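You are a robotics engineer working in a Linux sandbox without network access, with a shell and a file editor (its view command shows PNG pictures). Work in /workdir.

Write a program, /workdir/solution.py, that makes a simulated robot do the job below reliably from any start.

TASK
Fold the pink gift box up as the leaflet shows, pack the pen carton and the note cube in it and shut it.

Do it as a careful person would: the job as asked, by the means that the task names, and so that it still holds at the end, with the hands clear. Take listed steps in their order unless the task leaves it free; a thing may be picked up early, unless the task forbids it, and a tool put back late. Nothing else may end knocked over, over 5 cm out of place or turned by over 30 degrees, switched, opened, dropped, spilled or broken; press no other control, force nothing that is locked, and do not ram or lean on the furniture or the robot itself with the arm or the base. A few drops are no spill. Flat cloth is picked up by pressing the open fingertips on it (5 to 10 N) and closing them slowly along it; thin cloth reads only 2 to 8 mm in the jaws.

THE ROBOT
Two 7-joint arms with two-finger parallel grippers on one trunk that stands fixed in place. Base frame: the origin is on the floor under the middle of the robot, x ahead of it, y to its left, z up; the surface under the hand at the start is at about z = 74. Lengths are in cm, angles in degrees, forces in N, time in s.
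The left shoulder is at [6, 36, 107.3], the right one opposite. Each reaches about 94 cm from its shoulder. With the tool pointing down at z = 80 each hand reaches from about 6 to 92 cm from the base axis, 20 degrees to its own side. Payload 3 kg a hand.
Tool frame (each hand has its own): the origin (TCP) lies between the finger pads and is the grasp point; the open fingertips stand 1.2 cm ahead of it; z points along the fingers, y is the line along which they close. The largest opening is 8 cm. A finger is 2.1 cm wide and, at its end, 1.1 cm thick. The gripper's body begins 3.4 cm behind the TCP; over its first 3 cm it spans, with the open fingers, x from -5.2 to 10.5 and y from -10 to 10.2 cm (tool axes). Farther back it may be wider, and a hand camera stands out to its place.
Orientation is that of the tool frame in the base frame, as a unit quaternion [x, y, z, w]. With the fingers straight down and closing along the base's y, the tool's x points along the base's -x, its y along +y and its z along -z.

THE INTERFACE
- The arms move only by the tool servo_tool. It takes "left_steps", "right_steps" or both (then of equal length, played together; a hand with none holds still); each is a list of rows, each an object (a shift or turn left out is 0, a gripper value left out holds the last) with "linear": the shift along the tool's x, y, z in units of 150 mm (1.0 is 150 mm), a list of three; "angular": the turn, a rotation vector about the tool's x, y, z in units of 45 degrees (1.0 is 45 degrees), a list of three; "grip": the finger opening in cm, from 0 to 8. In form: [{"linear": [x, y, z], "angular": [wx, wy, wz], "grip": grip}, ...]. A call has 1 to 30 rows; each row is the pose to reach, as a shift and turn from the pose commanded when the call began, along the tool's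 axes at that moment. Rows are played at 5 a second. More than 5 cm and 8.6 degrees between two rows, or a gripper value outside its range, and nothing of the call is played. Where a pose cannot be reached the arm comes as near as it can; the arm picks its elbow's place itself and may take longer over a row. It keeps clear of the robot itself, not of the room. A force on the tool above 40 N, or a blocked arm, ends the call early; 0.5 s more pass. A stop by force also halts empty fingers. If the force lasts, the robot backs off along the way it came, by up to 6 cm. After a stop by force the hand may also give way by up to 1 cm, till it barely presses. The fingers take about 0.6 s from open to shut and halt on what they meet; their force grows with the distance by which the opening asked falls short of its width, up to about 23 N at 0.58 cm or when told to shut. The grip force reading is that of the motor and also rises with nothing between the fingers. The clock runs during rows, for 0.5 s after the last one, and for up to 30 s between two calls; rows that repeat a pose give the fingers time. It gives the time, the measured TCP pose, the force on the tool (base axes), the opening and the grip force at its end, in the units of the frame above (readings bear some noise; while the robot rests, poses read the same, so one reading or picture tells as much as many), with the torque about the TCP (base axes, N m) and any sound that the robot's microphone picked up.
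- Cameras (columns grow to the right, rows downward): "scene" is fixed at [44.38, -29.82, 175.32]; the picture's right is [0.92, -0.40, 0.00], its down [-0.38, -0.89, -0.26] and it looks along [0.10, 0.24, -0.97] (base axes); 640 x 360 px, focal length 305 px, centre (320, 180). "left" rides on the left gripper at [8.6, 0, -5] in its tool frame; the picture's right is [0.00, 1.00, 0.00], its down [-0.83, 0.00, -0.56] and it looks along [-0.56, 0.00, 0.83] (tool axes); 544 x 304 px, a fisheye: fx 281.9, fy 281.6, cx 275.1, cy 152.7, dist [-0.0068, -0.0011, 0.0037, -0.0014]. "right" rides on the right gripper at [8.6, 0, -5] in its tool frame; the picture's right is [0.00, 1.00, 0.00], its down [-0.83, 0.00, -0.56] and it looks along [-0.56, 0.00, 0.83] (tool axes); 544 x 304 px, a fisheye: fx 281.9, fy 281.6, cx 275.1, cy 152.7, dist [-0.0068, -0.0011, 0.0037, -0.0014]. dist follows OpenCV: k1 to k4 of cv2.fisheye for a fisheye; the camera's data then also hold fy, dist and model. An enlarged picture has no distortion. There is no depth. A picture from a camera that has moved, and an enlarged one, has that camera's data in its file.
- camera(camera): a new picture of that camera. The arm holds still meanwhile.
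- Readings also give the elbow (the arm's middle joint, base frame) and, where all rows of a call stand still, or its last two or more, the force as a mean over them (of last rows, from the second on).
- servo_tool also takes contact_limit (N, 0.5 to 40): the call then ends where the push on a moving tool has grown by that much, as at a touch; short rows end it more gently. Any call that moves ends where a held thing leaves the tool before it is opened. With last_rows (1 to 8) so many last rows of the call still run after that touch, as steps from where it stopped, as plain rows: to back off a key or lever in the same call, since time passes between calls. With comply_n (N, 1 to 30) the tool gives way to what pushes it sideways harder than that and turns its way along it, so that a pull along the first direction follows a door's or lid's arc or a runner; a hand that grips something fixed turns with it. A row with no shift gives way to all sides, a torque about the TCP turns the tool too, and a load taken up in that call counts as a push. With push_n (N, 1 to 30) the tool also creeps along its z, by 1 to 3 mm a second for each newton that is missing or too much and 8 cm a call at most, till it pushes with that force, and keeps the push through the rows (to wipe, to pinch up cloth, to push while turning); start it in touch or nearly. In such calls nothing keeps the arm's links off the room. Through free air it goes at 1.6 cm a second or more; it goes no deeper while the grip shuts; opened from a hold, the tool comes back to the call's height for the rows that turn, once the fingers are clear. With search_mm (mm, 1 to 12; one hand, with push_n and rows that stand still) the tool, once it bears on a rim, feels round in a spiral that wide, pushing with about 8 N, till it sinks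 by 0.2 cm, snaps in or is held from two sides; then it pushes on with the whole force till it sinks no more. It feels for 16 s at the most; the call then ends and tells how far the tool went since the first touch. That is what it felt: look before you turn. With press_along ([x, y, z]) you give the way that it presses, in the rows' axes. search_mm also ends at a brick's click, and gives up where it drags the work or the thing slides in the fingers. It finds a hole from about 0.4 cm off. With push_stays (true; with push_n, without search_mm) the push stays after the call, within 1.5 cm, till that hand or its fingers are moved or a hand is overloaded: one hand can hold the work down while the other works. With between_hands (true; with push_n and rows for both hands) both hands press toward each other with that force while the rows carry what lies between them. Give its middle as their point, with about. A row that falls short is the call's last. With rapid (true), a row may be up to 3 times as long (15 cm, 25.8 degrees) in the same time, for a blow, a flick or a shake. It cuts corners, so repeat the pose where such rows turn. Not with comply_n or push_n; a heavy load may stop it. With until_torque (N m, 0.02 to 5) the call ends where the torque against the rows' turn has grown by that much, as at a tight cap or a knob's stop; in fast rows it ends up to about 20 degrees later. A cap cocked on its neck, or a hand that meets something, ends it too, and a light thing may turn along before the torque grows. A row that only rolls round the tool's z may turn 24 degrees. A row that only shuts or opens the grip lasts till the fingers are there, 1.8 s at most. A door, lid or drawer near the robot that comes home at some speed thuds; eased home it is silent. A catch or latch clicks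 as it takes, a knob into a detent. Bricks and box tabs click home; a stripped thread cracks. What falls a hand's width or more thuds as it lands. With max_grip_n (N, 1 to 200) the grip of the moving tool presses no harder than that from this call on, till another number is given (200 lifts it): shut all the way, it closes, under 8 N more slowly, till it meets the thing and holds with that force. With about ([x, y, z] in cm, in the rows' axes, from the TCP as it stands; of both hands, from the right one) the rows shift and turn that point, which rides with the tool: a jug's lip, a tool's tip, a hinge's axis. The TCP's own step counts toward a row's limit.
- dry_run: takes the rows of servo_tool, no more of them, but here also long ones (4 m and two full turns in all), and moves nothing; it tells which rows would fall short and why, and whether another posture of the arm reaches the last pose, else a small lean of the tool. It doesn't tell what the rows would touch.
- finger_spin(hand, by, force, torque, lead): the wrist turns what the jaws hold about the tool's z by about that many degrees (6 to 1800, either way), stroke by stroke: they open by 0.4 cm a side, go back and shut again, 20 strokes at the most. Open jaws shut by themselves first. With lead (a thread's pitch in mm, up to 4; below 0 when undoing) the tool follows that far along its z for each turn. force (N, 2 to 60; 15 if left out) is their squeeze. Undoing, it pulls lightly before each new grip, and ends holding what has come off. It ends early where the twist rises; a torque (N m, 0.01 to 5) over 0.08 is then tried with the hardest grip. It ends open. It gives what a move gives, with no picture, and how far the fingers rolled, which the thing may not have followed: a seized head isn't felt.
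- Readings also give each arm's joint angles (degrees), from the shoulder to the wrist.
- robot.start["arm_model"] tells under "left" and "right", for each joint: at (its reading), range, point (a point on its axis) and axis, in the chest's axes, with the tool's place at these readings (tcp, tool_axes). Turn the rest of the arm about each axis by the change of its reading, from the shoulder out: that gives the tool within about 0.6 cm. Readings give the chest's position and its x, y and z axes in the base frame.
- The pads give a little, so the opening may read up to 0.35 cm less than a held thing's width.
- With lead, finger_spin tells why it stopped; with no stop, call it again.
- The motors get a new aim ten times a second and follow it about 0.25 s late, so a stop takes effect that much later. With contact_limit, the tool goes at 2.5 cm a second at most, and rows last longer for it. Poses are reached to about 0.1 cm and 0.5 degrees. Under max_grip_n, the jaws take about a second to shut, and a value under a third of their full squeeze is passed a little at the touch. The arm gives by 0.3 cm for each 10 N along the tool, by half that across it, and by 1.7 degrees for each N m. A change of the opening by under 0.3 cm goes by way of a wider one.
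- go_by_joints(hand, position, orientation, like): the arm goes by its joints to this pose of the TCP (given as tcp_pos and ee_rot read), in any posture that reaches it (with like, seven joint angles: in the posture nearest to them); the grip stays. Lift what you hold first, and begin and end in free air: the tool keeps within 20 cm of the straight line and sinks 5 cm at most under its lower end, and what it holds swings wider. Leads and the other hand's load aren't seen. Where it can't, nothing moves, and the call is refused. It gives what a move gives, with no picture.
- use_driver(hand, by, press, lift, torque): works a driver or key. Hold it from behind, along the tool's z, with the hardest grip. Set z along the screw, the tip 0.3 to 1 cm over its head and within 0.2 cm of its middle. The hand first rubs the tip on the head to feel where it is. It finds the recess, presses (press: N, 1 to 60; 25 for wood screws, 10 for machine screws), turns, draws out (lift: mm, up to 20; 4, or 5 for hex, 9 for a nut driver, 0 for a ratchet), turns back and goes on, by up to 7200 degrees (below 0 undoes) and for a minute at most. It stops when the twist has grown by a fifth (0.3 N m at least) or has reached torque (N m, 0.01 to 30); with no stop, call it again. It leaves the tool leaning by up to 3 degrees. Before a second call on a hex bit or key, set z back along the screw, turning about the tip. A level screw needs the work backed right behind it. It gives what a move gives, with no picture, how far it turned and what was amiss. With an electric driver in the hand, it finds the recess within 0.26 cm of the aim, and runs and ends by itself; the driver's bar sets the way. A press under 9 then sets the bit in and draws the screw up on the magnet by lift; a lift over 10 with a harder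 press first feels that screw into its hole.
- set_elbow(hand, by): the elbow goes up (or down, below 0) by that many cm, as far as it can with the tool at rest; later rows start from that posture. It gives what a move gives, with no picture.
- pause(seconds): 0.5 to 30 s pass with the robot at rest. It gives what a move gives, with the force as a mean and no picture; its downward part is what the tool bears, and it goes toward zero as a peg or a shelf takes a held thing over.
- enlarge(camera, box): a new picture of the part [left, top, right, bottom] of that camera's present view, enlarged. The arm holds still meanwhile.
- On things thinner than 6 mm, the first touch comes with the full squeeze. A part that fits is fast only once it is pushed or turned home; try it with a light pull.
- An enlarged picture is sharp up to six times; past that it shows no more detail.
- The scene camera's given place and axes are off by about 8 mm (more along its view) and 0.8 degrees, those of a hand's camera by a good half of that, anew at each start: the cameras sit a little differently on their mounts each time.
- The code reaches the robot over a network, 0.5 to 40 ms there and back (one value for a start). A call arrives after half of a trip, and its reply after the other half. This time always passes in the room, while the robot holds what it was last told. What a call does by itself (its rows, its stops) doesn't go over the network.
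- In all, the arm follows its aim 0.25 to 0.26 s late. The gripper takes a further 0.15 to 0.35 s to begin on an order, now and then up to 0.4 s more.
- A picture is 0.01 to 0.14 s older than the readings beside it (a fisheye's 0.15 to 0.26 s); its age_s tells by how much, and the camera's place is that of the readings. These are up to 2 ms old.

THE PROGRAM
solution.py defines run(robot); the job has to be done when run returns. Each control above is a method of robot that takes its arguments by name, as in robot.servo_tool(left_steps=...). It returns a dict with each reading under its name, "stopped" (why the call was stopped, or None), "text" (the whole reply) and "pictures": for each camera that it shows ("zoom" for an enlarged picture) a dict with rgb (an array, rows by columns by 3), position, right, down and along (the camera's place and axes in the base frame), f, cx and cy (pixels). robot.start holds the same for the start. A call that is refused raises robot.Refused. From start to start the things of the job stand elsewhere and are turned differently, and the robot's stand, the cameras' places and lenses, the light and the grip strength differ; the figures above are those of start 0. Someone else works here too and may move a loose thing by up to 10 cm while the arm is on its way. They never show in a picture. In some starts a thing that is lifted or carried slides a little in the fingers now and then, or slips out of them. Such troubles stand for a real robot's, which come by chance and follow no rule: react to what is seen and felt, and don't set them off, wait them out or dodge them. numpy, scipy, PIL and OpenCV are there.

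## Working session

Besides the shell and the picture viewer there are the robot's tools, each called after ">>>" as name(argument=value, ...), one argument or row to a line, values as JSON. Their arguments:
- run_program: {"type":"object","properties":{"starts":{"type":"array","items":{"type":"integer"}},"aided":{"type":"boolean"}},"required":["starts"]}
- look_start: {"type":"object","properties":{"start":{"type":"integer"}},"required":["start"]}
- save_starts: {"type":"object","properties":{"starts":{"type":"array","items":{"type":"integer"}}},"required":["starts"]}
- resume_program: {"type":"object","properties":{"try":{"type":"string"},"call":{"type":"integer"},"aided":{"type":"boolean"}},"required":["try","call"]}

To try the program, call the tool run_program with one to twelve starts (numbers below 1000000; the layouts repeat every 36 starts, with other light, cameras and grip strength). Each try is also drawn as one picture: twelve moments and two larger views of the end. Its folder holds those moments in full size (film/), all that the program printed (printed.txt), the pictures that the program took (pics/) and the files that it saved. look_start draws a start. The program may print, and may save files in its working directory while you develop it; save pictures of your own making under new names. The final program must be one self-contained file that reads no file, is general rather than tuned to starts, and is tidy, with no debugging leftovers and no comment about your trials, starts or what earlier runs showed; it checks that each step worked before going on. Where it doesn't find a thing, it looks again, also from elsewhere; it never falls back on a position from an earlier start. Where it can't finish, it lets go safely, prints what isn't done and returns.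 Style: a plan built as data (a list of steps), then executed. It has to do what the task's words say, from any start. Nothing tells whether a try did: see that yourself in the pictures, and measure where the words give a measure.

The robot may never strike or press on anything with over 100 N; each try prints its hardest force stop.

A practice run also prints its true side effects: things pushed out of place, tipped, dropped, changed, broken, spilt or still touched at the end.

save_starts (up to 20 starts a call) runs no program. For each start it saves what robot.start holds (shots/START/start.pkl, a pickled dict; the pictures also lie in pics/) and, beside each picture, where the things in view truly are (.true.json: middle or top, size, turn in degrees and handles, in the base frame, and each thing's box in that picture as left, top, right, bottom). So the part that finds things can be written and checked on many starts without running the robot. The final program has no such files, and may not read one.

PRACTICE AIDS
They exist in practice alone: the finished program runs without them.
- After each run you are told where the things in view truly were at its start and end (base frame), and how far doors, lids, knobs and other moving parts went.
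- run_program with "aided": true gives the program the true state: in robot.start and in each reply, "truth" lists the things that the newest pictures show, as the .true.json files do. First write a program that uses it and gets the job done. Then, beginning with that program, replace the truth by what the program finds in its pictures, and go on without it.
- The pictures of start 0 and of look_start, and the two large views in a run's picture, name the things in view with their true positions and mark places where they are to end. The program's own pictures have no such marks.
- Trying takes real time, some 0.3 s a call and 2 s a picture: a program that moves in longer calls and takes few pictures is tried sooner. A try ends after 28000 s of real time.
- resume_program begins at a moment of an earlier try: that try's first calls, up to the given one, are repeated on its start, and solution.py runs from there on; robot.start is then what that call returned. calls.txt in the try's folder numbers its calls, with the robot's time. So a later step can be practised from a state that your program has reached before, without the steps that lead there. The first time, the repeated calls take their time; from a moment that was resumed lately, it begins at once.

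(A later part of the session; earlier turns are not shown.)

```bash
cd /workdir && grep -n "#36 " runs/105_start96/log.txt; cat src/c_arms.py; cat src/d_job.py
```

```text
41:! #36 r(37.2,14.5,2.4) g1.21 J[ 13  32 -14 124  19  25 -16] stopped in row 3 (right hand): the force on the tool passed its limit at 40 N (the readings are from after the stop); the commanded pose is now the me 


# ---------------------------------------------------------------- moving

Way = namedtuple("Way", "tip turn grip", defaults=(None, None, None))
Way.__doc__ = "A place for the fingertips, an orientation and an opening; what is left out stays."
STILL = Way()
TIP = np.array([0, 0, 1.2])
DOWN = Rotation.from_quat([0, 1, 0, 0])
SHOULDER = {LEFT: np.array([6.0, 36.0]), RIGHT: np.array([6.0, -36.0])}
EASY_REACH, HAND_LENGTH = 76.5, 22.0
EASY_POSTURE = [10, 10, 0, 125, 0, 40, 10]
ELBOW_ASIDE = [-85, 30, 85, 150, -55, 30, 50]
ELBOW_OUT = [-45, 35, 75, 148, -50, 35, -25]
WRIST_OVER = [-13, 5, 50, 142, -100, 15, 37]
UPPER_ARM, FOREARM, WRIST = 2, 4, 5
FULL_GRIP = 200


def hand_axes(fingers, camera):
    """The orientation with the fingers along one direction and the camera on the side of the other."""
    z = np.array(fingers, float) / np.linalg.norm(fingers)
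    y = np.cross(z, camera) / np.linalg.norm(np.cross(z, camera))
    return Rotation.from_matrix(np.stack([np.cross(y, z), y, z], 1))


def upright(u, v):
    return hand_axes((0, 0, -1), (u, v, 0))


def from_side(side, pitch):
    c, s = cos_sin(pitch)
    return hand_axes((-side * c, 0, -s), (0, 0, 1))


def from_front(pitch):
    c, s = cos_sin(pitch)
    return hand_axes((0, c, -s), (0, 1, 0))


def along_wall(side, angle, lean=0.0):
    """Jaws astride a front wall that stands at this angle, with the camera out to one side."""
    c, s = cos_sin(angle)
    return hand_axes((0, c, -s), (side, 0, 0)) * about("y", -lean)


FACING = upright(0, -1)


def tilt_and_roll(side, turn):
    """An orientation as a tilt from straight down and a roll that lies within the wrist's range."""
    fingers = turn.apply([0, 0, 1])
    axis = np.cross([0, 0, -1], fingers)
    tilt = axis / (np.linalg.norm(axis) + 1e-12) * np.degrees(np.arctan2(np.linalg.norm(axis), -fingers[2]))
    camera = (Rotation.from_rotvec(-tilt, degrees=True) * turn).apply([1, 0, 0])
    return np.array([*tilt[:2], wrapped(np.degrees(np.arctan2(-side * camera[1], -camera[0])) - 55) + 55])


def orientation(side, values):
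    return Rotation.from_rotvec([*values[:2], 0], degrees=True) * about("z", side * values[2]) * DOWN


def reaching(side, point):
    """The tilt that keeps the wrist within easy reach while the fingertips are at this point."""
    out = np.asarray(point)[:2] - SHOULDER[side]
    angle = np.arcsin(np.clip((np.linalg.norm(out) - EASY_REACH) / HAND_LENGTH, 0, 0.6))
    return Rotation.from_rotvec(np.array([out[1], -out[0], 0]) / np.linalg.norm(out) * angle)


def corner_drop(turn, opening=0.0):
    """How far the fingertips' lowest corner lies below their middle."""
    return abs(turn.as_matrix()[2]) @ (1.05, opening / 2 + 1.1, 0)


class Arms:
    """Turns paths of Ways into rows, and keeps track of what each hand was last told."""

    def __init__(self, robot):
        self.robot, self.reading, self.clicks = robot, robot.start, 0
        self.aim = {side: self.pose(side) for side in SIDES}

    def pose(self, side):
        turn = Rotation.from_quat(self.reading[NAME[side] + "_ee_rot"])
        return Way(np.array(self.reading[NAME[side] + "_tcp_pos"]) + turn.apply(TIP), turn)

    def height(self, side):
        return self.pose(side).tip[2] - TABLE

    def gap(self, side):
        return self.reading[NAME[side] + "_finger_gap"]

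    def holds(self, side):
        return self.gap(side) > 0.12 and self.reading[NAME[side] + "_gripper_force"] > 5

    def force(self, side):
        return np.array(self.reading[NAME[side] + "_contact_force"])

    def shifted(self, side, shift, grip=None):
        return Way(self.aim[side].tip + shift, None, grip)

    def rows(self, side, path, speed):
        tip, turn, _ = self.aim[side]
        rows = []
        for way in path:
            next_tip, next_turn = (tip if way.tip is None else way.tip), (turn if way.turn is None else way.turn)
            start, end = tilt_and_roll(side, turn), tilt_and_roll(side, next_turn)
            swing = np.linalg.norm(end[:2] - start[:2]) * 0.4 + np.linalg.norm(end - start)
            count = max(1, int(np.ceil(max(np.linalg.norm(next_tip - tip) / speed, swing / 8.4) - 1e-6)))
            rows += [Way(tip + (next_tip - tip) * part, orientation(side, start + (end - start) * part), way.grip)
                     for part in np.arange(1, count + 1) / count]
            tip, turn = next_tip, next_turn
        return rows

    def steps(self, side, rows):
        tip, turn, _ = self.aim[side]
        steps = []
        for row in rows:
            shift = row.tip - row.turn.apply(TIP) - tip + turn.apply(TIP)
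            steps.append({"linear": (turn.inv().apply(shift) / 15).tolist(),
                          "angular": ((turn.inv() * row.turn).as_rotvec(degrees=True) / 45).tolist()})
            if row.grip is not None:
                steps[-1]["grip"] = float(np.clip(row.grip, 0, 8))
        return steps

    def together(self, paths, speed=4.5, dodges=3, **options):
        """Play a path for each hand, at most speed cm a row. Tells whether the paths were played to their end.

        Where the wrists would meet, an empty hand leans outward about its fingertips and goes on.
        """
        rows = {side: self.rows(side, path, speed) for side, path in paths.items()}
        count = max(map(len, rows.values()))
        rows = {side: own + own[-1:] * (count - len(own)) for side, own in rows.items()}
        for first in range(0, count, 30):
            chunk = {side: own[first:first + 30] for side, own in rows.items()}
            self.reading = self.robot.servo_tool(
                **{NAME[side] + "_steps": self.steps(side, own) for side, own in chunk.items()}, **options)
            text, stop = self.reading["text"], self.reading["stopped"] or ""
            self.clicks += "heard: click" in text
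            short = "short by" in text or "as far as the arm can" in text
            self.aim.update({side: self.pose(side) if stop or short else own[-1] for side, own in chunk.items()})
            crowded = re.search(r"(left|right) hand out of reach.*row (\d+): the arm would meet the other", text)
            side = crowded and (LEFT if crowded[1] == "left" else RIGHT)
            if crowded and dodges and not self.holds(side):
                rest = {hand: own[first + int(crowded[2]) - 1:] for hand, own in rows.items()}
                rest[side] = [row._replace(turn=about("x", 6 * side) * row.turn) for row in rest[side]]
                return self.together(rest, speed, dodges - 1, **options)
            if short:
                raise OutOfReach("a pose is out of the arm's reach")
            jolt = re.search(r"stopped in row (\d+).*passed its limit", text)
            if jolt:
                self.aim = {side: self.pose(side) for side in SIDES}
                rest = {side: own[first + max(0, int(jolt[1]) - 2):] for side, own in rows.items()}
                return "contact_limit" not in options and self.go_on_gently(rest, options)
            if stop and "as much as was asked" not in stop and "left the tool" not in stop:
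                raise Blocked("the arm was blocked")
            if stop:
                return False
        return True

    def go_on_gently(self, paths, options):
        """After a jolt, try the rest of the way slowly; only a hand that is held up again counts as blocked."""
        self.together(paths, 1.0, contact_limit=16, **options)
        if any(np.linalg.norm(self.aim[side].tip - path[-1].tip) > 0.6 for side, path in paths.items()):
            raise Blocked("the hand was blocked")
        return True

    def move(self, side, *path, speed=4.5, **options):
        return self.together({side: list(path)}, speed, **options)

    def settle(self, paths, speed=4.5):
        """Play paths that end in free air, and go on from where the hands then truly are."""
        self.together({side: [*path, STILL, STILL] for side, path in paths.items()}, speed)
        for side in paths:
            self.aim[side] = Way(self.pose(side).tip, self.aim[side].turn)

    def stage(self, side, *path, speed=4.5):
        self.settle({side: path}, speed)

    def grip(self, side, opening):
        """Open or shut the jaws and give the opening that they reach."""
        if not self.move(side, *[Way(grip=opening)] * 3):
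            self.move(side, *[Way(grip=opening)] * 3)
        return self.gap(side)

    def wait(self, seconds):
        self.reading = self.robot.pause(seconds=seconds)

    def joint(self, side, number):
        return self.reading[NAME[side] + "_joint angles"][number]

    def swing(self, side, way, posture):
        """Go through free air to a pose, in the posture nearest to these joint angles if that can be had."""
        try:
            self.reading = self.robot.go_by_joints(hand=NAME[side], position=(way.tip - way.turn.apply(TIP)).tolist(),
                                                   orientation=way.turn.as_quat().tolist(), like=posture)
            self.aim[side] = self.pose(side)
        except self.robot.Refused:
            self.stage(side, way)

    def adopt(self, side, posture):
        """Take up a posture, given for a hand without roll, and leave the hand where it is."""
        roll = tilt_and_roll(side, self.aim[side].turn)[2]
        self.swing(side, self.aim[side], [*posture[:-1], float(posture[-1] - roll)])

    def ease(self, side):
        """Give the arm its usual posture again if elbow or wrist have wandered."""
        if max(abs(self.joint(side, UPPER_ARM)), abs(self.joint(side, FOREARM))) > 24:
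            self.adopt(side, EASY_POSTURE)

    def keep_wrist_bent(self, side):
        """Put the elbow aside if the wrist is about to straighten, for there it may flip over."""
        if self.joint(side, WRIST) < 27:
            self.adopt(side, ELBOW_ASIDE)


# ---------------------------------------------------------------- what is known of the scene

ROOM = Place(0.0, 0.0, SQUARE)
GRASP_DEPTH, HOVER = 0.95, 12
HAND_OUTLINES = [dense([(-x0, -y, 0), (x1, -y, 0), (x1, y, 0), (-x0, y, 0)], 3)
                 for x0, x1, y in ((2.5, 2.5, 10.3), (5.5, 11, 2), (5, 5, 5))]


class Job:
    """The robot, and all that has been seen of the table, the box and the things to pack."""

    def __init__(self, robot):
        self.robot, self.arms = robot, Arms(robot)
        self.mounts = {LEFT: np.zeros(6), RIGHT: np.zeros(6), "scene": np.zeros(6)}
        self.box, self.folds, self.anchor = None, {}, None
        self.items = {}
        self.table = self.furniture = self.front = None
        self.edge_place = self.flat_place = self.work_place = None

    def at(self, u, v, z, turn=None, grip=None, frame=None):
        """A Way given in the box frame."""
        frame = frame or self.box
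        return Way(frame.point((u, v, z)), turn and about("z", frame.yaw) * turn, grip)

    def look(self, camera):
        name = NAME.get(camera, camera)
        return View(self.robot.camera(camera=name)["pictures"][name], self.mounts[camera])

    def look_with_both(self):
        return [self.look(side) for side in SIDES]

    def overview(self, x, y, height, spread, outward):
        """Pictures from both hands, held high on either side of a spot."""
        turns = {side: upright(side, 0) if outward else FACING for side in SIDES}
        self.arms.settle({side: [self.at(side * spread - y, x, height, turns[side], 8, ROOM)] for side in SIDES})
        return self.look_with_both()

    def locate_blank(self, views):
        """Update the flat box's place, searching the whole table if it is not where it was."""
        place, _, share = fit_box(self.box, {}, {}, views)
        if share < 0.6:
            _, place = search_blank(views + [self.look("scene")])
            place, _, share = fit_box(place, {}, {}, views)
        require(share > 0.5, "the flat box is not in sight")
        self.box = place


def first_gap(line, coordinates):
    """The coordinate at which a line of map cells first leaves the table."""
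    return coordinates[np.argmin(np.append(line[:-1], False))]


def map_table(job, views, close_views):
    """Find the table's front edge and what stands round the free part, and choose the places to work at."""
    blank = footprint(box_faces(job.box, {}, OVERHEAD)) > 0
    x, y, _ = job.box.point((0, 4, 0))
    row, column = np.searchsorted(MAP_X, x), np.searchsorted(MAP_Y, y)
    job.table, near = table_top(views, blank), table_top(close_views, blank)
    free = job.table & open_air([view for view in views if view.mount is not job.mounts["scene"]], 3)
    front = np.median([first_gap(near[row::-1, c], MAP_X[row::-1]) for c in range(column - 50, column + 50)])
    front += CELL / 2
    rows = np.flatnonzero((MAP_X > front + 8) & (MAP_X < front + 28))
    left = np.median([first_gap(job.table[r, column:], MAP_Y[column:]) for r in rows])
    right = np.median([first_gap(free[r, column::-1], MAP_Y[column::-1]) for r in rows])
    middle = min(max(0.0, right + 47.5), left - 36)
    columns = np.flatnonzero(abs(MAP_Y - middle) < 14)
    back = np.percentile([first_gap(job.table[row:, c], MAP_X[row:]) for c in columns], 30)
    unknown = ~job.table & (MAP[..., 0] > front + 6) & (MAP[..., 1] < left - 4)
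    job.furniture = ndimage.binary_opening(unknown, np.ones((5, 5))) | (MAP[..., 1] < right - 3.5)
    job.front, job.edge_place = front, Place(np.clip(38.5, front + 8.4, front + 9.6), middle, SQUARE)
    job.flat_place = Place(max(front + 6, min(47.0, back - 36)), middle, SQUARE)
    job.work_place = Place(max(front + 7.5, min(55.0, back - 29)), middle, SQUARE)


def survey(job):
    """Find the blank, the two things and the free part of the table, and calibrate the hand cameras."""
    views = [View(job.robot.start["pictures"][NAME.get(camera, camera)], mount) for camera, mount in job.mounts.items()]
    for x, y in ((38, 0), (50, 12), (50, -12)):
        first = job.overview(x, y, 36, 24, outward=False)
        views += first + [job.look("scene")]
        score, job.box = search_blank(views)
        if score > 0.6:
            break
    require(score > 0.6, "the flat box is not in sight")
    x, y, _ = job.box.point((0, 4, 0))
    second = job.overview(min(x, 62), np.clip(y, -10, 15), 28, 23, outward=True)
    third = job.overview(min(x - 2, 62), np.clip(y, -10, 15), 16, 16, outward=False)
    views += second + third
    job.box = search_blank(second)[1]
    job.box, share = calibrate(job.box, first + second + third, job.mounts)
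    require(share > 0.6, "the flat box does not match its pattern")

    map_table(job, views, second)
    for item in ITEMS:
        job.items[item] = find_item(job, item, views)


# ---------------------------------------------------------------- the pen carton and the note cube

def find_item(job, item, views):
    """Search these pictures for the item; failing that, look again from other places."""
    for x, y in ((None, None), (45, -item.hand * 12), (62, -item.hand * 12), (50, item.hand * 8)):
        if x is not None:
            views = job.overview(x, y, 36, 24, outward=False) + [job.look("scene")]
        score, place = search_item(item, views, job.table)
        if score > 0.5:
            return place
    raise Failed(f"the {item.name} is not in sight")


def grasp_turn(job, item, place, roll, lean):
    """Of the ways to straddle the item, the one clear of furniture and shoulder that is nearest to the given roll."""
    furniture = ndimage.binary_dilation(job.furniture, iterations=4)

    def cost(heading):
        own = tilt_and_roll(item.hand, upright(*cos_sin(heading)))[2]
        hand = Place(place.x, place.y, heading)
        body = footprint([hand.point(outline) for outline in HAND_OUTLINES])
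        wrist = hand.point(((HAND_LENGTH + HOVER) * cos_sin(lean)[1], 0, 0))[:2]
        cramped = max(0.0, 31 - np.linalg.norm(wrist - SHOULDER[item.hand]))
        strain = 4 * max(0, -65 - own) + 1000 * (not -100 < own < 200)
        return abs(own - roll) + strain + 3 * (furniture & (body > 0)).sum() + 80 * cramped

    heading = min(place.yaw + np.arange(0, 360, item.period), key=cost)
    return upright(*cos_sin(heading)) * about("y", -lean)


def needed_lean(job, item, place, roll):
    """How far the hand must lean about its closing line to reach the item."""
    turn = grasp_turn(job, item, place, roll, 0)
    out = np.array([place.x, place.y]) - SHOULDER[item.hand]
    share = -turn.apply([1, 0, 0])[:2] @ out / np.linalg.norm(out)
    lacking = max(0.0, np.linalg.norm(out) - EASY_REACH) / HAND_LENGTH
    return np.sign(share) * np.degrees(np.arcsin(min(0.55, lacking / max(abs(share), 0.3))))


def holding(job, item):
    """Do the jaws stand as wide as the item?"""
    return abs(job.arms.gap(item.hand) - item.size[1] + 0.1) < 0.45


def hover_over(job, item, roll, lean):
    """Bring the open hand over the item, following it if it has been moved."""
    arms, side = job.arms, item.hand
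    for _ in range(5):
        place = job.items[item]
        tilt = max(lean, needed_lean(job, item, place, roll), key=abs)
        turn = grasp_turn(job, item, place, roll, tilt)
        above = Way(place.point((0, 0, 1)) - HOVER * turn.apply([0, 0, 1]), turn, 8)
        arms.stage(side, Way(np.append(above.tip[:2], max(above.tip[2], arms.aim[side].tip[2])), turn, 8), above)
        arms.keep_wrist_bent(side)
        view = job.look(side)
        score, seen = search_item(item, [view], job.table)
        seen, share = fit_item(item, seen, [view])
        if score < 0.5 or share < 0.4:
            job.items[item] = find_item(job, item, [view, job.look("scene")])
            continue
        job.items[item] = seen
        if seen.distance(place) < 2.5 and abs(wrapped(seen.yaw - place.yaw, item.period)) < 15:
            return about("z", wrapped(seen.yaw - place.yaw, item.period)) * turn, tilt
    raise Failed(f"the {item.name} cannot be made out")


def pick_up(job, item, roll, lean=0.0, off_middle=0.0):
    """Grasp the item, this far from its middle on the camera's side, and lift it a little. Gives the hand's lean."""
    arms, side = job.arms, item.hand
    for _ in range(4):
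        turn, tilt = hover_over(job, item, roll, lean)
        spot = job.items[item].point((0, 0, 0)) + off_middle * turn.apply([1, 0, 0]) * (1, 1, 0)
        grasp = Way(spot + (0, 0, item.size[2] - GRASP_DEPTH))
        if arms.move(side, Way(spot + (0, 0, 4.5), turn), grasp, speed=1.5, contact_limit=8):
            arms.grip(side, 0)
            if holding(job, item) and arms.move(side, Way(spot + (0, 0, 4.5)), speed=2) and holding(job, item):
                return tilt
        arms.grip(side, 8)
        arms.move(side, arms.shifted(side, (0, 0, 10)))
    raise Failed(f"the {item.name} cannot be picked up")


def taken_cells(job, margin):
    """The cells that the low-reaching hands will pass over, and those within so many cells of the blank's route."""
    route = blank_route(job)
    faces = [face for place in route[:-4:3] + route[-4:] for face in box_faces(place, {}, OVERHEAD)]
    aside, behind = abs(MAP[..., 1] - job.work_place.y), MAP[..., 0] - job.work_place.x
    lanes = (aside < 35.5) & (behind < 12) | (aside < 25) & (behind < 16)
    return ndimage.binary_dilation(footprint(faces) > 0, iterations=margin) | lanes


def free_spot(job, item):
    """Where the item can wait, as far off the blank's route as the table allows: where it lies, or else nearby."""
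    now, work = job.items[item], job.work_place
    room = ndimage.distance_transform_edt(~job.furniture) * CELL
    handy = (room > 7.5) & (item.hand * (work.y - MAP[..., 1]) > 22)
    reach = np.linalg.norm(MAP - SHOULDER[item.hand], axis=-1)
    handy &= (reach > 42) & (reach < EASY_REACH)
    outline = block_faces(item.size)[0]
    cell = np.searchsorted(MAP_X, now.x), np.searchsorted(MAP_Y, now.y)
    for margin, table in product((7, 5, 3, 1), (ndimage.binary_erosion(job.table, iterations=2), job.table)):
        taken = taken_cells(job, margin)
        if handy[cell] and room[cell] > 11 and not (taken & (footprint([now.point(outline)]) > 0)).any():
            return now
        barred = ndimage.binary_dilation(taken, iterations=2) | ~table
        spots = []
        for yaw in (0, 90):
            shape = footprint([Place(0, 0, yaw).point(outline)], (-8, -8), (33, 33))
            free = handy & (cv2.dilate(barred.astype(np.uint8), shape) == 0)
            spots += [(np.hypot(x - now.x, y - now.y) + 0.15 * x + 8 * max(0, 12 - own), Place(x, y, yaw))
                      for (x, y), own in zip(MAP[free], room[free])]
        if spots:
            return min(spots)[1]
    raise Failed(f"there is no room for the {item.name}")


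def set_aside(job, item):
    """Move the item out of the way of the folding, unless it already is."""
    arms, side = job.arms, item.hand
    for _ in range(6):
        spot = free_spot(job, item)
        if spot is job.items[item]:
            return
        lean = pick_up(job, item, 20)
        turn = grasp_turn(job, item, spot, tilt_and_roll(side, arms.aim[side].turn)[2], lean)
        if arms.move(side, Way(spot.point((0, 0, 4)), turn), speed=3) and holding(job, item):
            arms.move(side, Way(spot.point((0, 0, item.size[2] - GRASP_DEPTH + 0.05))), speed=1, contact_limit=6)
        arms.grip(side, 8)
        arms.stage(side, arms.shifted(side, (0, 0, 14)))
        view = job.look(side)
        job.items[item] = fit_item(item, find_item(job, item, [view]), [view])[0]
        if job.items[item].distance(spot) < 1.2:
            return
    raise Failed(f"the {item.name} cannot be set aside")


# ---------------------------------------------------------------- bringing the blank to the table's edge

BLANK_MIDDLE = (0, 5, 0)
FINGER, SKIM = 1.3, 0.13
PUSH_POINTS = [((-17.8, 5.55), (0, -1)), ((18.5, -5.45), (0, 1)), ((8.2, 24.8), (-1, 0)),
               ((-14.87, -8.6), (1, 0)), ((11.3, -11.1), (0, 1)), ((13.25, 18.5), (-1, 0))]
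PIVOTS = [(u, v, 0) for u in (-7, -3.5, 0, 3.5, 7) for v in (-3, 0.5, 4, 8.5, 14)]
Turn = namedtuple("Turn", "side pivot finger push places")


def turned(place, pivot, angle):
    yaw = place.yaw + angle
    return Place(*(place.point(pivot) - Place(0, 0, yaw).point(pivot))[:2], yaw)


def plan_turn(job, box):
    """The best stroke for turning the blank toward square: one hand is the pivot, the other pushes an edge round.

    A fingertip that grazes the table jams when it moves away from its shoulder, so the stroke ends before it would.
    PUSH_POINTS holds points of the outline with the way to push there, for a turn to the left.
    """
    needed = wrapped(SQUARE - box.yaw)
    side = LEFT if needed > 0 else RIGHT
    goal, turns = job.edge_place.point(BLANK_MIDDLE), []
    leeway = max(2.0, abs(box.point(BLANK_MIDDLE)[1] - goal[1]))
    for (point, push), pivot in product(PUSH_POINTS, PIVOTS):
        point, push = (np.array([-side * u, v, 0]) for u, v in (point, push))
        finger, pin, places = point - FINGER * push, box.point(pivot), []
        if -side * np.cross(point - pivot, push)[2] < 14 or pin[0] < job.front + 3:
            continue
        for angle in sweep(0, needed, 2):
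            place = turned(box, pivot, angle)
            arm, out = place.point(finger) - pin, place.point(finger)[:2] - SHOULDER[side]
            away = side * (arm[1] * out[0] - arm[0] * out[1]) / np.linalg.norm(arm) / np.linalg.norm(out)
            if away > -0.15 or np.linalg.norm(out) > EASY_REACH + 4 or -side * arm[1] < 17:
                break
            places.append(place)
            off = place.point(BLANK_MIDDLE) - goal
            astray = 12 * max(0, 1.5 - off[0]) + 8 * max(0, off[0] - 9, abs(off[1]) - leeway)
            cost = astray + np.linalg.norm(off) - abs(angle)
            if abs(angle) >= min(10, abs(needed)):
                turns.append((cost - 15 * (angle == needed), Turn(side, pivot, finger, push, places[:])))
    require(turns, "the flat box cannot be turned from where it lies")
    return min(turns, key=lambda entry: entry[0])[1]


def askew(box):
    return abs(wrapped(box.yaw - SQUARE)) > 7


def pull_goal(job, box):
    """Where a pull can take the square blank: to the edge, and toward the middle as far as the fingertips slide."""
    slant = 2 * max(0.0, box.x - job.edge_place.x)
    return job.edge_place._replace(y=box.y + np.clip(job.edge_place.y - box.y, -slant, slant))


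def blank_route(job):
    """The places that the blank will pass on its way to the edge and from there to the working place."""
    places = [job.box]
    while askew(places[-1]):
        places += plan_turn(job, places[-1]).places
    return places + [pull_goal(job, places[-1]), job.flat_place, job.work_place]


def fingertip(side, point, height):
    """Shut fingers whose lowest corner is at this height over a point of the table."""
    turn = reaching(side, point) * about("z", SQUARE) * upright(side, 0)
    return Way(np.array([*point[:2], TABLE + height + corner_drop(turn)]), turn, 0)


def set_fingertips_down(job, points):
    """Lower both hands till they hover at these points, unless a last look shows that the blank has been moved."""
    arms, before = job.arms, job.box
    arms.settle({side: [fingertip(side, points[side], 12)] for side in SIDES})
    for side in SIDES:
        arms.ease(side)
    job.locate_blank(job.look_with_both())
    if not job.box.same_as(before):
        return False
    arms.settle({side: [fingertip(side, points[side], 1.2)] for side in SIDES})
    arms.settle({side: [fingertip(side, points[side], 0.55)] for side in SIDES}, 0.3)
    return True


def skim(job, paths):
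    """Lead fingertips through these points, clear of the table but below the card's top, trimming their height."""
    arms, count = job.arms, len(next(iter(paths.values())))
    cuts = [0, 1, 2, *range(4, count, 4), count]
    for first, last in zip(cuts, cuts[1:]):
        ways = {side: [fingertip(side, point, SKIM) for point in path[first:last]] for side, path in paths.items()}
        if not arms.together(ways, 0.45, contact_limit=15):
            return
        for side in paths:
            high = arms.pose(side).tip[2] - arms.aim[side].tip[2]
            if high > 0.08 and arms.force(side)[2] > 3:
                return
            arms.aim[side].tip[2] += 0.8 * high


def line(start, end, step=0.8):
    return np.linspace(start, end, max(3, len(sweep(0, np.linalg.norm(np.subtract(end, start)), step))))


def turn_blank(job):
    """Pin the blank with one fingertip and push it round that point with the other."""
    side, pivot, finger, push, places = plan_turn(job, job.box)
    start, pin = job.box.point(finger - 1.4 * push), job.box.point(pivot)
    if set_fingertips_down(job, {side: start, -side: pin}):
        job.arms.move(-side, fingertip(-side, pin, CARD - 0.2), speed=0.2)
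        job.box = places[-1]
        skim(job, {side: [*line(start, places[0].point(finger)), *(place.point(finger) for place in places[1:])]})


def pull_blank(job):
    """Draw the blank forward with a fingertip behind each side flap, which also squares it."""
    goal = pull_goal(job, job.box)
    x = max(job.box.point((side * 17.5, 8.2, 0))[0] for side in SIDES)
    y = job.box.point((0, x - job.box.x, 0))[1]
    starts = {side: (x, y - side * 17.5) for side in SIDES}
    if set_fingertips_down(job, starts):
        job.box = goal
        paths = [line(starts[side], goal.point((side * 17.5, 6.65, 0))[:2]) for side in SIDES]
        count = max(map(len, paths))
        skim(job, {side: np.linspace(path[0], path[-1], count) for side, path in zip(SIDES, paths)})


def push_blank_back(job):
    """Push on the front wall's edge, from beyond the table, when too much of the blank hangs over."""
    arms, goal = job.arms, job.box._replace(x=job.edge_place.x)
    arms.stage(RIGHT, job.at(14, -10, 13, upright(0.5, 1), 6), job.at(0, -13, 4, upright(0, 1)))
    arms.move(RIGHT, job.at(0, -13, -0.5), job.at(0, -12.45, -0.5, frame=goal), STILL, speed=0.6)
    arms.move(RIGHT, job.at(0, -13, 1, frame=goal), job.at(0, -13, 10, frame=goal), job.at(14, -8, 13, upright(0.5, 1)))
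    job.box = goal


def slide_to_edge(job):
    """Turn the blank square and slide it till its front wall hangs over the table's edge."""
    arms = job.arms
    for _ in range(14):
        if askew(job.box):
            stroke = turn_blank
        elif job.box.x > min(job.edge_place.x + 0.8, job.front + 10):
            stroke = pull_blank
        elif job.box.x < min(job.edge_place.x - 0.6, max(job.front + 6, 37)):
            stroke = push_blank_back
        else:
            return
        with suppress(Blocked):
            stroke(job)
        arms.settle({side: [arms.shifted(side, (0, 0, max(0, TABLE + 12 - arms.aim[side].tip[2]))),
                            fingertip(side, job.box.point(BLANK_MIDDLE) - (0, side * 19, 0), 14)] for side in SIDES})
        job.locate_blank(job.look_with_both())
    raise Failed("the flat box cannot be slid to the table's edge")
```

```bash
cd /workdir && cat src/a_model.py src/b_vision.py
```

```text
"""Fold the flat gift box, pack the pen carton and the note cube, and shut the lid.

Lengths are in cm and angles in degrees. The box frame has its origin on the table under the
middle of the box floor, u toward the right side wall, v toward the lid and z up. A hand and
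the side of the box that it works on share a sign: LEFT is -1 and RIGHT is +1.
"""
import re
from collections import namedtuple
from contextlib import suppress
from itertools import product

import cv2
import numpy as np
from scipy import ndimage
from scipy.optimize import least_squares
from scipy.spatial.transform import Rotation

LEFT, RIGHT = -1, 1
SIDES = (LEFT, RIGHT)
NAME = {LEFT: "left", RIGHT: "right"}
TABLE = 74.0
SQUARE = -90.0
OVERHEAD = (0, 0, 200)


class Failed(Exception):
    """A step did not have the result that the next one needs."""


class Blocked(Failed):
    """A hand ran into something."""


class OutOfReach(Failed):
    """An arm could not follow its path to the end."""


def require(condition, complaint):
    if not condition:
        raise Failed(complaint)


def cos_sin(angle):
    return np.cos(np.radians(angle)), np.sin(np.radians(angle))


def about(axis, angle):
    return Rotation.from_euler(axis, angle, degrees=True)


def wrapped(angle, period=360.0):
    return (angle + period / 2) % period - period / 2


def sweep(start, end, step):
    """Values from start to end, both included, at most step apart."""
    return np.linspace(start, end, int(np.ceil(abs(end - start) / step)) + 1)


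class Place(namedtuple("Place", "x y yaw")):
    """Where a thing lies on the table."""

    def point(self, local):
        """Base coordinates of points given in the thing's own frame."""
        c, s = cos_sin(self.yaw)
        return np.asarray(local, float) @ np.array([[c, s, 0], [-s, c, 0], [0, 0, 1]]) + (self.x, self.y, TABLE)

    def local(self, point):
        c, s = cos_sin(self.yaw)
        return (np.asarray(point, float) - (self.x, self.y, TABLE)) @ np.array([[c, -s, 0], [s, c, 0], [0, 0, 1]])

    def distance(self, other):
        return np.hypot(self.x - other.x, self.y - other.y)

    def same_as(self, other):
        return self.distance(other) < 0.6 and abs(wrapped(self.yaw - other.yaw)) < 2


# ---------------------------------------------------------------- the shapes of the things

CARD = 0.3
HALF_DEPTH, HALF_WIDTH, WALL, LID = 5.9, 9.83, 5.5, 11.45


def dense(corners, step=0.7):
    """A closed outline with points at most step apart."""
    corners = np.asarray(corners, float)
    return np.vstack([np.linspace(a, b, int(np.ceil(np.linalg.norm(b - a) / step)), endpoint=False)
                      for a, b in zip(corners, np.roll(corners, -1, 0))])


def mirrored(half):
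    return half + [(-u, v) for u, v in reversed(half)]


def blank_panels():
    """Each panel's parent, a point on its crease, the crease's axis and its outline when flat."""
    panels = {
        "floor": (None, (0, 0), (1, 0), mirrored([(9.83, -5.9), (9.83, 5.9)])),
        "front": ("floor", (0, -5.9), (-1, 0), mirrored([(9.49, -5.9), (9.49, -11.4), (1.1, -11.4), (0.6, -10.5)])),
        "back": ("floor", (0, 5.9), (1, 0), mirrored([(9.49, 5.9), (9.49, 11.4)])),
        "lid": ("back", (0, 11.4), (1, 0), mirrored([(8.7, 11.4), (8.7, 22.85)])),
        "flap": ("lid", (0, 22.85), (1, 0), mirrored([(8.2, 22.85), (8.2, 26.0), (7.7, 27.2), (6.5, 27.72)])),
    }
    ear = [(9.49, 6.15), (14.9, 6.15), (14.85, 9.7), (12.4, 11.05), (9.49, 11.2)]
    sided = {
        "front ear": ("front", 9.49, [(u, -v) for u, v in ear]),
        "back ear": ("back", 9.49, ear),
        "wing": ("lid", 8.7, [(8.7, 11.6), (10.2, 12.3), (11.8, 13.9), (13.25, 16.5), (13.25, 20.6), (8.7, 22.35)]),
        "outer": ("floor", 9.83, [(9.83, -5.9), (15.33, -5.9), (15.33, 5.9), (9.83, 5.9)]),
        "rim": ("outer", 15.33, [(15.33, -5.9), (16.0, -5.6), (16.0, 5.6), (15.33, 5.9)]),
        "inner": ("rim", 16.0, [(16.0, -5.6), (21.45, -5.3), (21.45, 5.3), (16.0, 5.6)]),
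    }
    for side in SIDES:
        for name, (parent, crease, outline) in sided.items():
            parent = (parent, side) if parent in sided else parent
            panels[name, side] = (parent, (side * crease, 0), (0, -side), [(side * u, v) for u, v in outline])
    return {name: (parent, np.array([*point, 0.0]), np.array([*axis, 0.0]), np.pad(dense(outline), ((0, 0), (0, 1))))
            for name, (parent, point, axis, outline) in panels.items()}


PANELS = blank_panels()


def box_faces(place, folds, eye):
    """The outline of each panel's face that is turned to the eye, for these crease angles."""
    frames, faces = {None: (np.eye(3), np.array([0, 0, CARD / 2]))}, []
    eye = place.local(eye)
    for name, (parent, point, axis, outline) in PANELS.items():
        turn, shift = frames[parent]
        fold = cv2.Rodrigues(axis * np.radians(folds.get(name, 0.0)))[0]
        turn, shift = frames[name] = turn @ fold, shift + turn @ (point - fold @ point)
        facing = np.clip((eye - shift) @ turn[:, 2], -1, 1) * CARD / 2
        faces.append(place.point(outline @ turn.T + shift + facing * turn[:, 2]))
    return faces


def block_faces(size, foot=0.0):
    """The six outlines of a block that stands on the table, from this height up."""
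    x, y = size[0] / 2, size[1] / 2
    low, high = (np.array([(-x, -y, z), (x, -y, z), (x, y, z), (-x, y, z)]) for z in (foot, size[2]))
    sides = [[low[k - 1], low[k], high[k], high[k - 1]] for k in range(4)]
    return [dense(face, 0.4) for face in (low, high, *sides)]


Item = namedtuple("Item", "name size colour colour_from period hand")
Item.__doc__ = "A thing to pack: its colour shows from a height up, and it looks the same after a turn by period."
PEN = Item("pen carton", (15.0, 4.2, 1.7), "blue", 0.0, 180, LEFT)
CUBE = Item("note cube", (5.1, 5.1, 2.4), "yellow", 1.8, 90, RIGHT)
ITEMS = (PEN, CUBE)


# ---------------------------------------------------------------- seeing

CONTRAST = {"pink": 0.18, "blue": 0.06, "yellow": 0.5}


class View:
    """A picture with its camera. mount corrects the camera's given place and axes."""

    def __init__(self, picture, mount):
        self.picture, self.mount = picture, mount
        self.eye = np.array(picture["position"], float)
        self.axes = np.array([picture["right"], picture["down"], picture["along"]], float)
        level = np.log(cv2.GaussianBlur(picture["rgb"].astype(np.float32), (0, 0), 0.8) + 4)
        red, blue = level[..., 0] - level[..., 1], level[..., 2] - level[..., 1]
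        lit = level[..., 1] > 3.0
        woody = lit & (red > 0.09) & (red < 0.35) & (blue < -0.17) & (blue > -0.5)
        wood_red, wood_blue = (np.median(red[woody]), np.median(blue[woody])) if woody.mean() > 0.03 else (0.2, -0.31)
        red, blue = red - wood_red, blue - wood_blue
        self.colours = {
            "wood": lit & (abs(red) < 0.075) & (abs(blue) < 0.14),
            "pink": lit & (red + blue > 0.3) & (red > -0.02),
            "blue": lit & (red < -0.35) & (blue > 0.4),
            "yellow": lit & (red < -0.08) & (red > -0.28) & (blue < -0.04),
        }
        self.colours["open"] = ndimage.binary_erosion(self.colours["wood"] | self.colours["pink"], iterations=3)
        yellow = cv2.morphologyEx(self.colours["yellow"].astype(np.float32), cv2.MORPH_OPEN, np.ones((3, 3)))
        yellow = cv2.morphologyEx(yellow, cv2.MORPH_CLOSE, np.ones((29, 29)))
        self.tints = {"pink": red + blue, "blue": -red, "yellow": yellow}

    def pixels(self, points, mount=None):
        mount = self.mount if mount is None else mount
        seen = ((points - self.eye) @ self.axes.T - mount[:3]) @ cv2.Rodrigues(np.radians(mount[3:]))[0]
        x, y, z = np.moveaxis(seen, -1, 0)
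        lens, radius = self.picture, np.hypot(x, y) + 1e-9
        angle = np.minimum(np.arctan2(radius, z), 1.45)
        if lens.get("model") == "fisheye":
            spread = angle * (1 + sum(k * angle ** (2 * n + 2) for n, k in enumerate(lens["dist"])))
        else:
            spread = np.tan(angle)
        return np.stack([lens["cx"] + lens["f"] * spread * x / radius,
                         lens["cy"] + lens.get("fy", lens["f"]) * spread * y / radius], -1) - 0.5

    def cover(self, faces):
        """The pixels that these faces would cover."""
        mask = np.zeros(self.picture["rgb"].shape[:2], np.uint8)
        for face in faces:
            cv2.fillPoly(mask, [np.round(self.pixels(face) * 16).astype(np.int32)], 1, shift=4)
        return mask


def sample(image, pixels, outside=0.0):
    """The image's values at these fractional pixels."""
    pixels = pixels.astype(np.float32)
    return cv2.remap(image.astype(np.float32), pixels[..., 0], pixels[..., 1], cv2.INTER_LINEAR, borderValue=outside)


CELL = 0.5
MAP_X, MAP_Y = np.arange(15, 110, CELL), np.arange(-80, 80, CELL)
MAP = np.stack(np.meshgrid(MAP_X, MAP_Y, indexing="ij"), -1)


def from_above(view, colour, height):
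    """How much of each map cell shows this colour, were it all at that height over the table."""
    points = np.concatenate([MAP, np.full((*MAP.shape[:2], 1), TABLE + height)], -1)
    return sample(view.colours[colour], view.pixels(points))


def footprint(faces, corner=(MAP_X[0], MAP_Y[0]), shape=MAP.shape[:2]):
    """The map cells under these faces."""
    mask = np.zeros(shape, np.uint8)
    for face in faces:
        cv2.fillPoly(mask, [np.round((face[:, 1::-1] - corner[::-1]) / CELL * 16).astype(np.int32)], 1, shift=4)
    return mask


def search(evidence, faces_at, yaws, radius):
    """The place where a shape best fits a map of +1 (its colour) and -1 (bare table), and a score up to 1."""
    cells = 2 * int(radius / CELL) + 1
    best = (-np.inf, None)
    for yaw in yaws:
        inside = footprint(faces_at(Place(0, 0, yaw)), (-radius, -radius), (cells, cells)).astype(np.float32)
        around = cv2.dilate(inside, np.ones((7, 7))) - inside
        score = cv2.filter2D(evidence, -1, 0.65 * inside / inside.sum() - 0.35 * around / around.sum(),
                             borderType=cv2.BORDER_CONSTANT)
        cell = np.unravel_index(score.argmax(), score.shape)
        if score[cell] > best[0]:
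            best = (score[cell], Place(*MAP[cell], wrapped(yaw)))
    return best


def search_blank(views):
    """The score and rough place of the flat box, anywhere on the map."""
    votes = sum(from_above(view, "pink", CARD) - from_above(view, "wood", CARD) for view in views)
    return search(np.clip(votes, -1, 1), lambda place: box_faces(place, {}, OVERHEAD), range(0, 360, 4), 32)


def search_item(item, views, table):
    """The score and rough place of the item, from the picture that shows it best."""
    top = block_faces(item.size)[1]
    near = ndimage.binary_dilation(table, iterations=12)
    found = []
    for view in views:
        evidence = from_above(view, item.colour, item.size[2])
        evidence = cv2.morphologyEx(evidence, cv2.MORPH_CLOSE, np.ones((6, 6))) - from_above(view, "wood", item.size[2])
        found.append(search(evidence * near, lambda place: [place.point(top)], range(0, item.period, 6), 10))
    return max(found, key=lambda hit: hit[0])


def match_outline(view, faces, colour, reach):
    """For the points on the faces' joint outline: their numbers, normals, and the colour's nearby edges."""
    mask = view.cover(faces)
    outlines = [view.pixels(face) for face in faces]
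    points = np.vstack(outlines)
    along = np.vstack([np.roll(line, -1, 0) - np.roll(line, 1, 0) for line in outlines])
    normals = along[:, ::-1] * (1, -1) / (np.linalg.norm(along, axis=1, keepdims=True) + 1e-9)
    probes = sample(mask, points[:, None] + normals[:, None] * np.array([-5, -2.5, 2.5, 5])[:, None], np.nan)
    behind, ahead = probes[:, :2].mean(1), probes[:, 2:].mean(1)
    numbers = np.flatnonzero(abs(behind - ahead) > 0.9)
    if not len(numbers):
        return numbers, np.zeros((0, 2)), np.zeros((0, 2)), 0
    points, normals = points[numbers], normals[numbers] * np.sign(behind - ahead)[numbers, None]
    offsets = np.arange(-reach - 2, reach + 2.1, 0.5)
    profile = sample(view.tints[colour], points[:, None] + normals[:, None] * offsets[:, None], np.nan)
    drop, offsets = np.nan_to_num(profile[:, :-8] - profile[:, 8:]), offsets[4:-4]
    peak = (drop * (1 - 0.25 * abs(offsets) / reach)).argmax(1)
    height = drop[np.arange(len(peak)), peak]
    weight = np.clip(drop - height[:, None] / 2, 0, None) * (abs(offsets - offsets[peak, None]) <= 3)
    shift = (weight * offsets).sum(1) / (weight.sum(1) + 1e-9)
    good = (height > CONTRAST[colour]) & (peak > 0) & (peak < len(offsets) - 1)
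    return numbers[good], normals[good], (points + normals * shift[:, None])[good], len(numbers)


def fit_outline(views, faces_of, guess, doubt, colour, mount_of=None):
    """Shift the numbers in guess, each by about its doubt at most, till the modelled outline lies on the seen one.

    Gives the numbers and the share of the outline that then lies on an edge.
    """
    guess, doubt = np.array(guess, float), np.array(doubt, float)
    values, share = guess, 0.0

    def misses(trial):
        rows = [(trial - guess) / doubt]
        for view, (numbers, normals, edges, _) in zip(views, matches):
            pixels = view.pixels(np.vstack(faces_of(trial, view.eye))[numbers], mount_of and mount_of(trial, view))
            rows.append(((pixels - edges) * normals).sum(1))
        return np.concatenate(rows)

    for reach in (16, 10, 6, 4, 3):
        for view in views if mount_of else ():
            view.mount[:] = mount_of(values, view)
        matches = [match_outline(view, faces_of(values, view.eye), colour, reach) for view in views]
        result = least_squares(lambda step: misses(values + step * doubt), np.zeros(len(guess)),
                               loss="cauchy", f_scale=reach / 4, max_nfev=8)
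        values = values + result.x * doubt
        share = (abs(result.fun[len(guess):]) < 1.5).sum() / max(20, sum(match[3] for match in matches))
    return values, share


def fit_item(item, place, views, lift=0.0):
    """The item's exact place, and the share of its outline that was seen there."""
    faces = [face + (0, 0, lift) for face in block_faces(item.size, item.colour_from)]
    values, share = fit_outline(views, lambda v, eye: [Place(*v).point(face) for face in faces],
                                place, (2, 2, 10), item.colour)
    return Place(*values), share


def fit_box(place, folds, loose, views):
    """The box's place and crease angles; loose gives the creases to measure, with their doubts."""
    def folds_of(values):
        return {**folds, **dict(zip(loose, values[3:]))}

    values, share = fit_outline(views, lambda v, eye: box_faces(Place(*v[:3]), folds_of(v), eye),
                                [*place, *(folds.get(name, 0) for name in loose)], [1, 1, 3, *loose.values()],
                                "pink")
    return Place(*values[:3]), folds_of(values), share


def search_box(place, folds, views):
    """The place, up to 12 cm and 40 degrees from the given one, where the part-folded box best lies on pink."""
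    outline = np.vstack(box_faces(Place(0, 0, 0), folds, OVERHEAD))[::3] - (0, 0, TABLE)
    shifts = np.array([(*shift, 0) for shift in product(sweep(-12, 12, 0.75), repeat=2)])
    evidence = [cv2.GaussianBlur(view.colours["pink"] - view.colours["wood"].astype(np.float32), (0, 0), 3)
                for view in views]
    found = []
    for yaw in place.yaw + sweep(-40, 40, 4):
        points = place._replace(yaw=yaw).point(outline) + shifts[:, None]
        scores = sum(sample(image, view.pixels(points)).mean(1) for image, view in zip(evidence, views))
        found.append((scores.max(), Place(*(shifts[scores.argmax(), :2] + place[:2]), yaw)))
    return max(found)[1]


def calibrate(place, views, mounts):
    """Find the flat blank's place together with the two hand cameras' mounts."""
    def mount_of(values, view):
        return values[3:9] if view.mount is mounts[LEFT] else values[9:]

    doubts = [2, 2, 5] + [0.5, 0.5, 0.9, 0.5, 0.5, 0.5] * 2
    values, share = fit_outline(views, lambda v, eye: box_faces(Place(*v[:3]), {}, eye),
                                [*place, *np.zeros(12)], doubts, "pink", mount_of)
    mounts[LEFT][:], mounts[RIGHT][:] = values[3:9], values[9:]
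    return Place(*values[:3]), share


def open_air(views, height):
    """The map cells that some camera sees through at this height, which rules out thin upright things."""
    return np.max([from_above(view, "open", height) for view in views], 0) > 0.5


def table_top(views, things):
    """The map cells of bare table, counting those under the given footprints, in one piece."""
    wood = np.max([from_above(view, "wood", 0) for view in views], 0) > 0.5
    wood = ndimage.binary_opening(wood, np.ones((3, 3)))
    pieces, _ = ndimage.label(wood | ndimage.binary_dilation(things, iterations=4))
    return ndimage.binary_fill_holes(pieces == np.bincount(pieces[things]).argmax())
```

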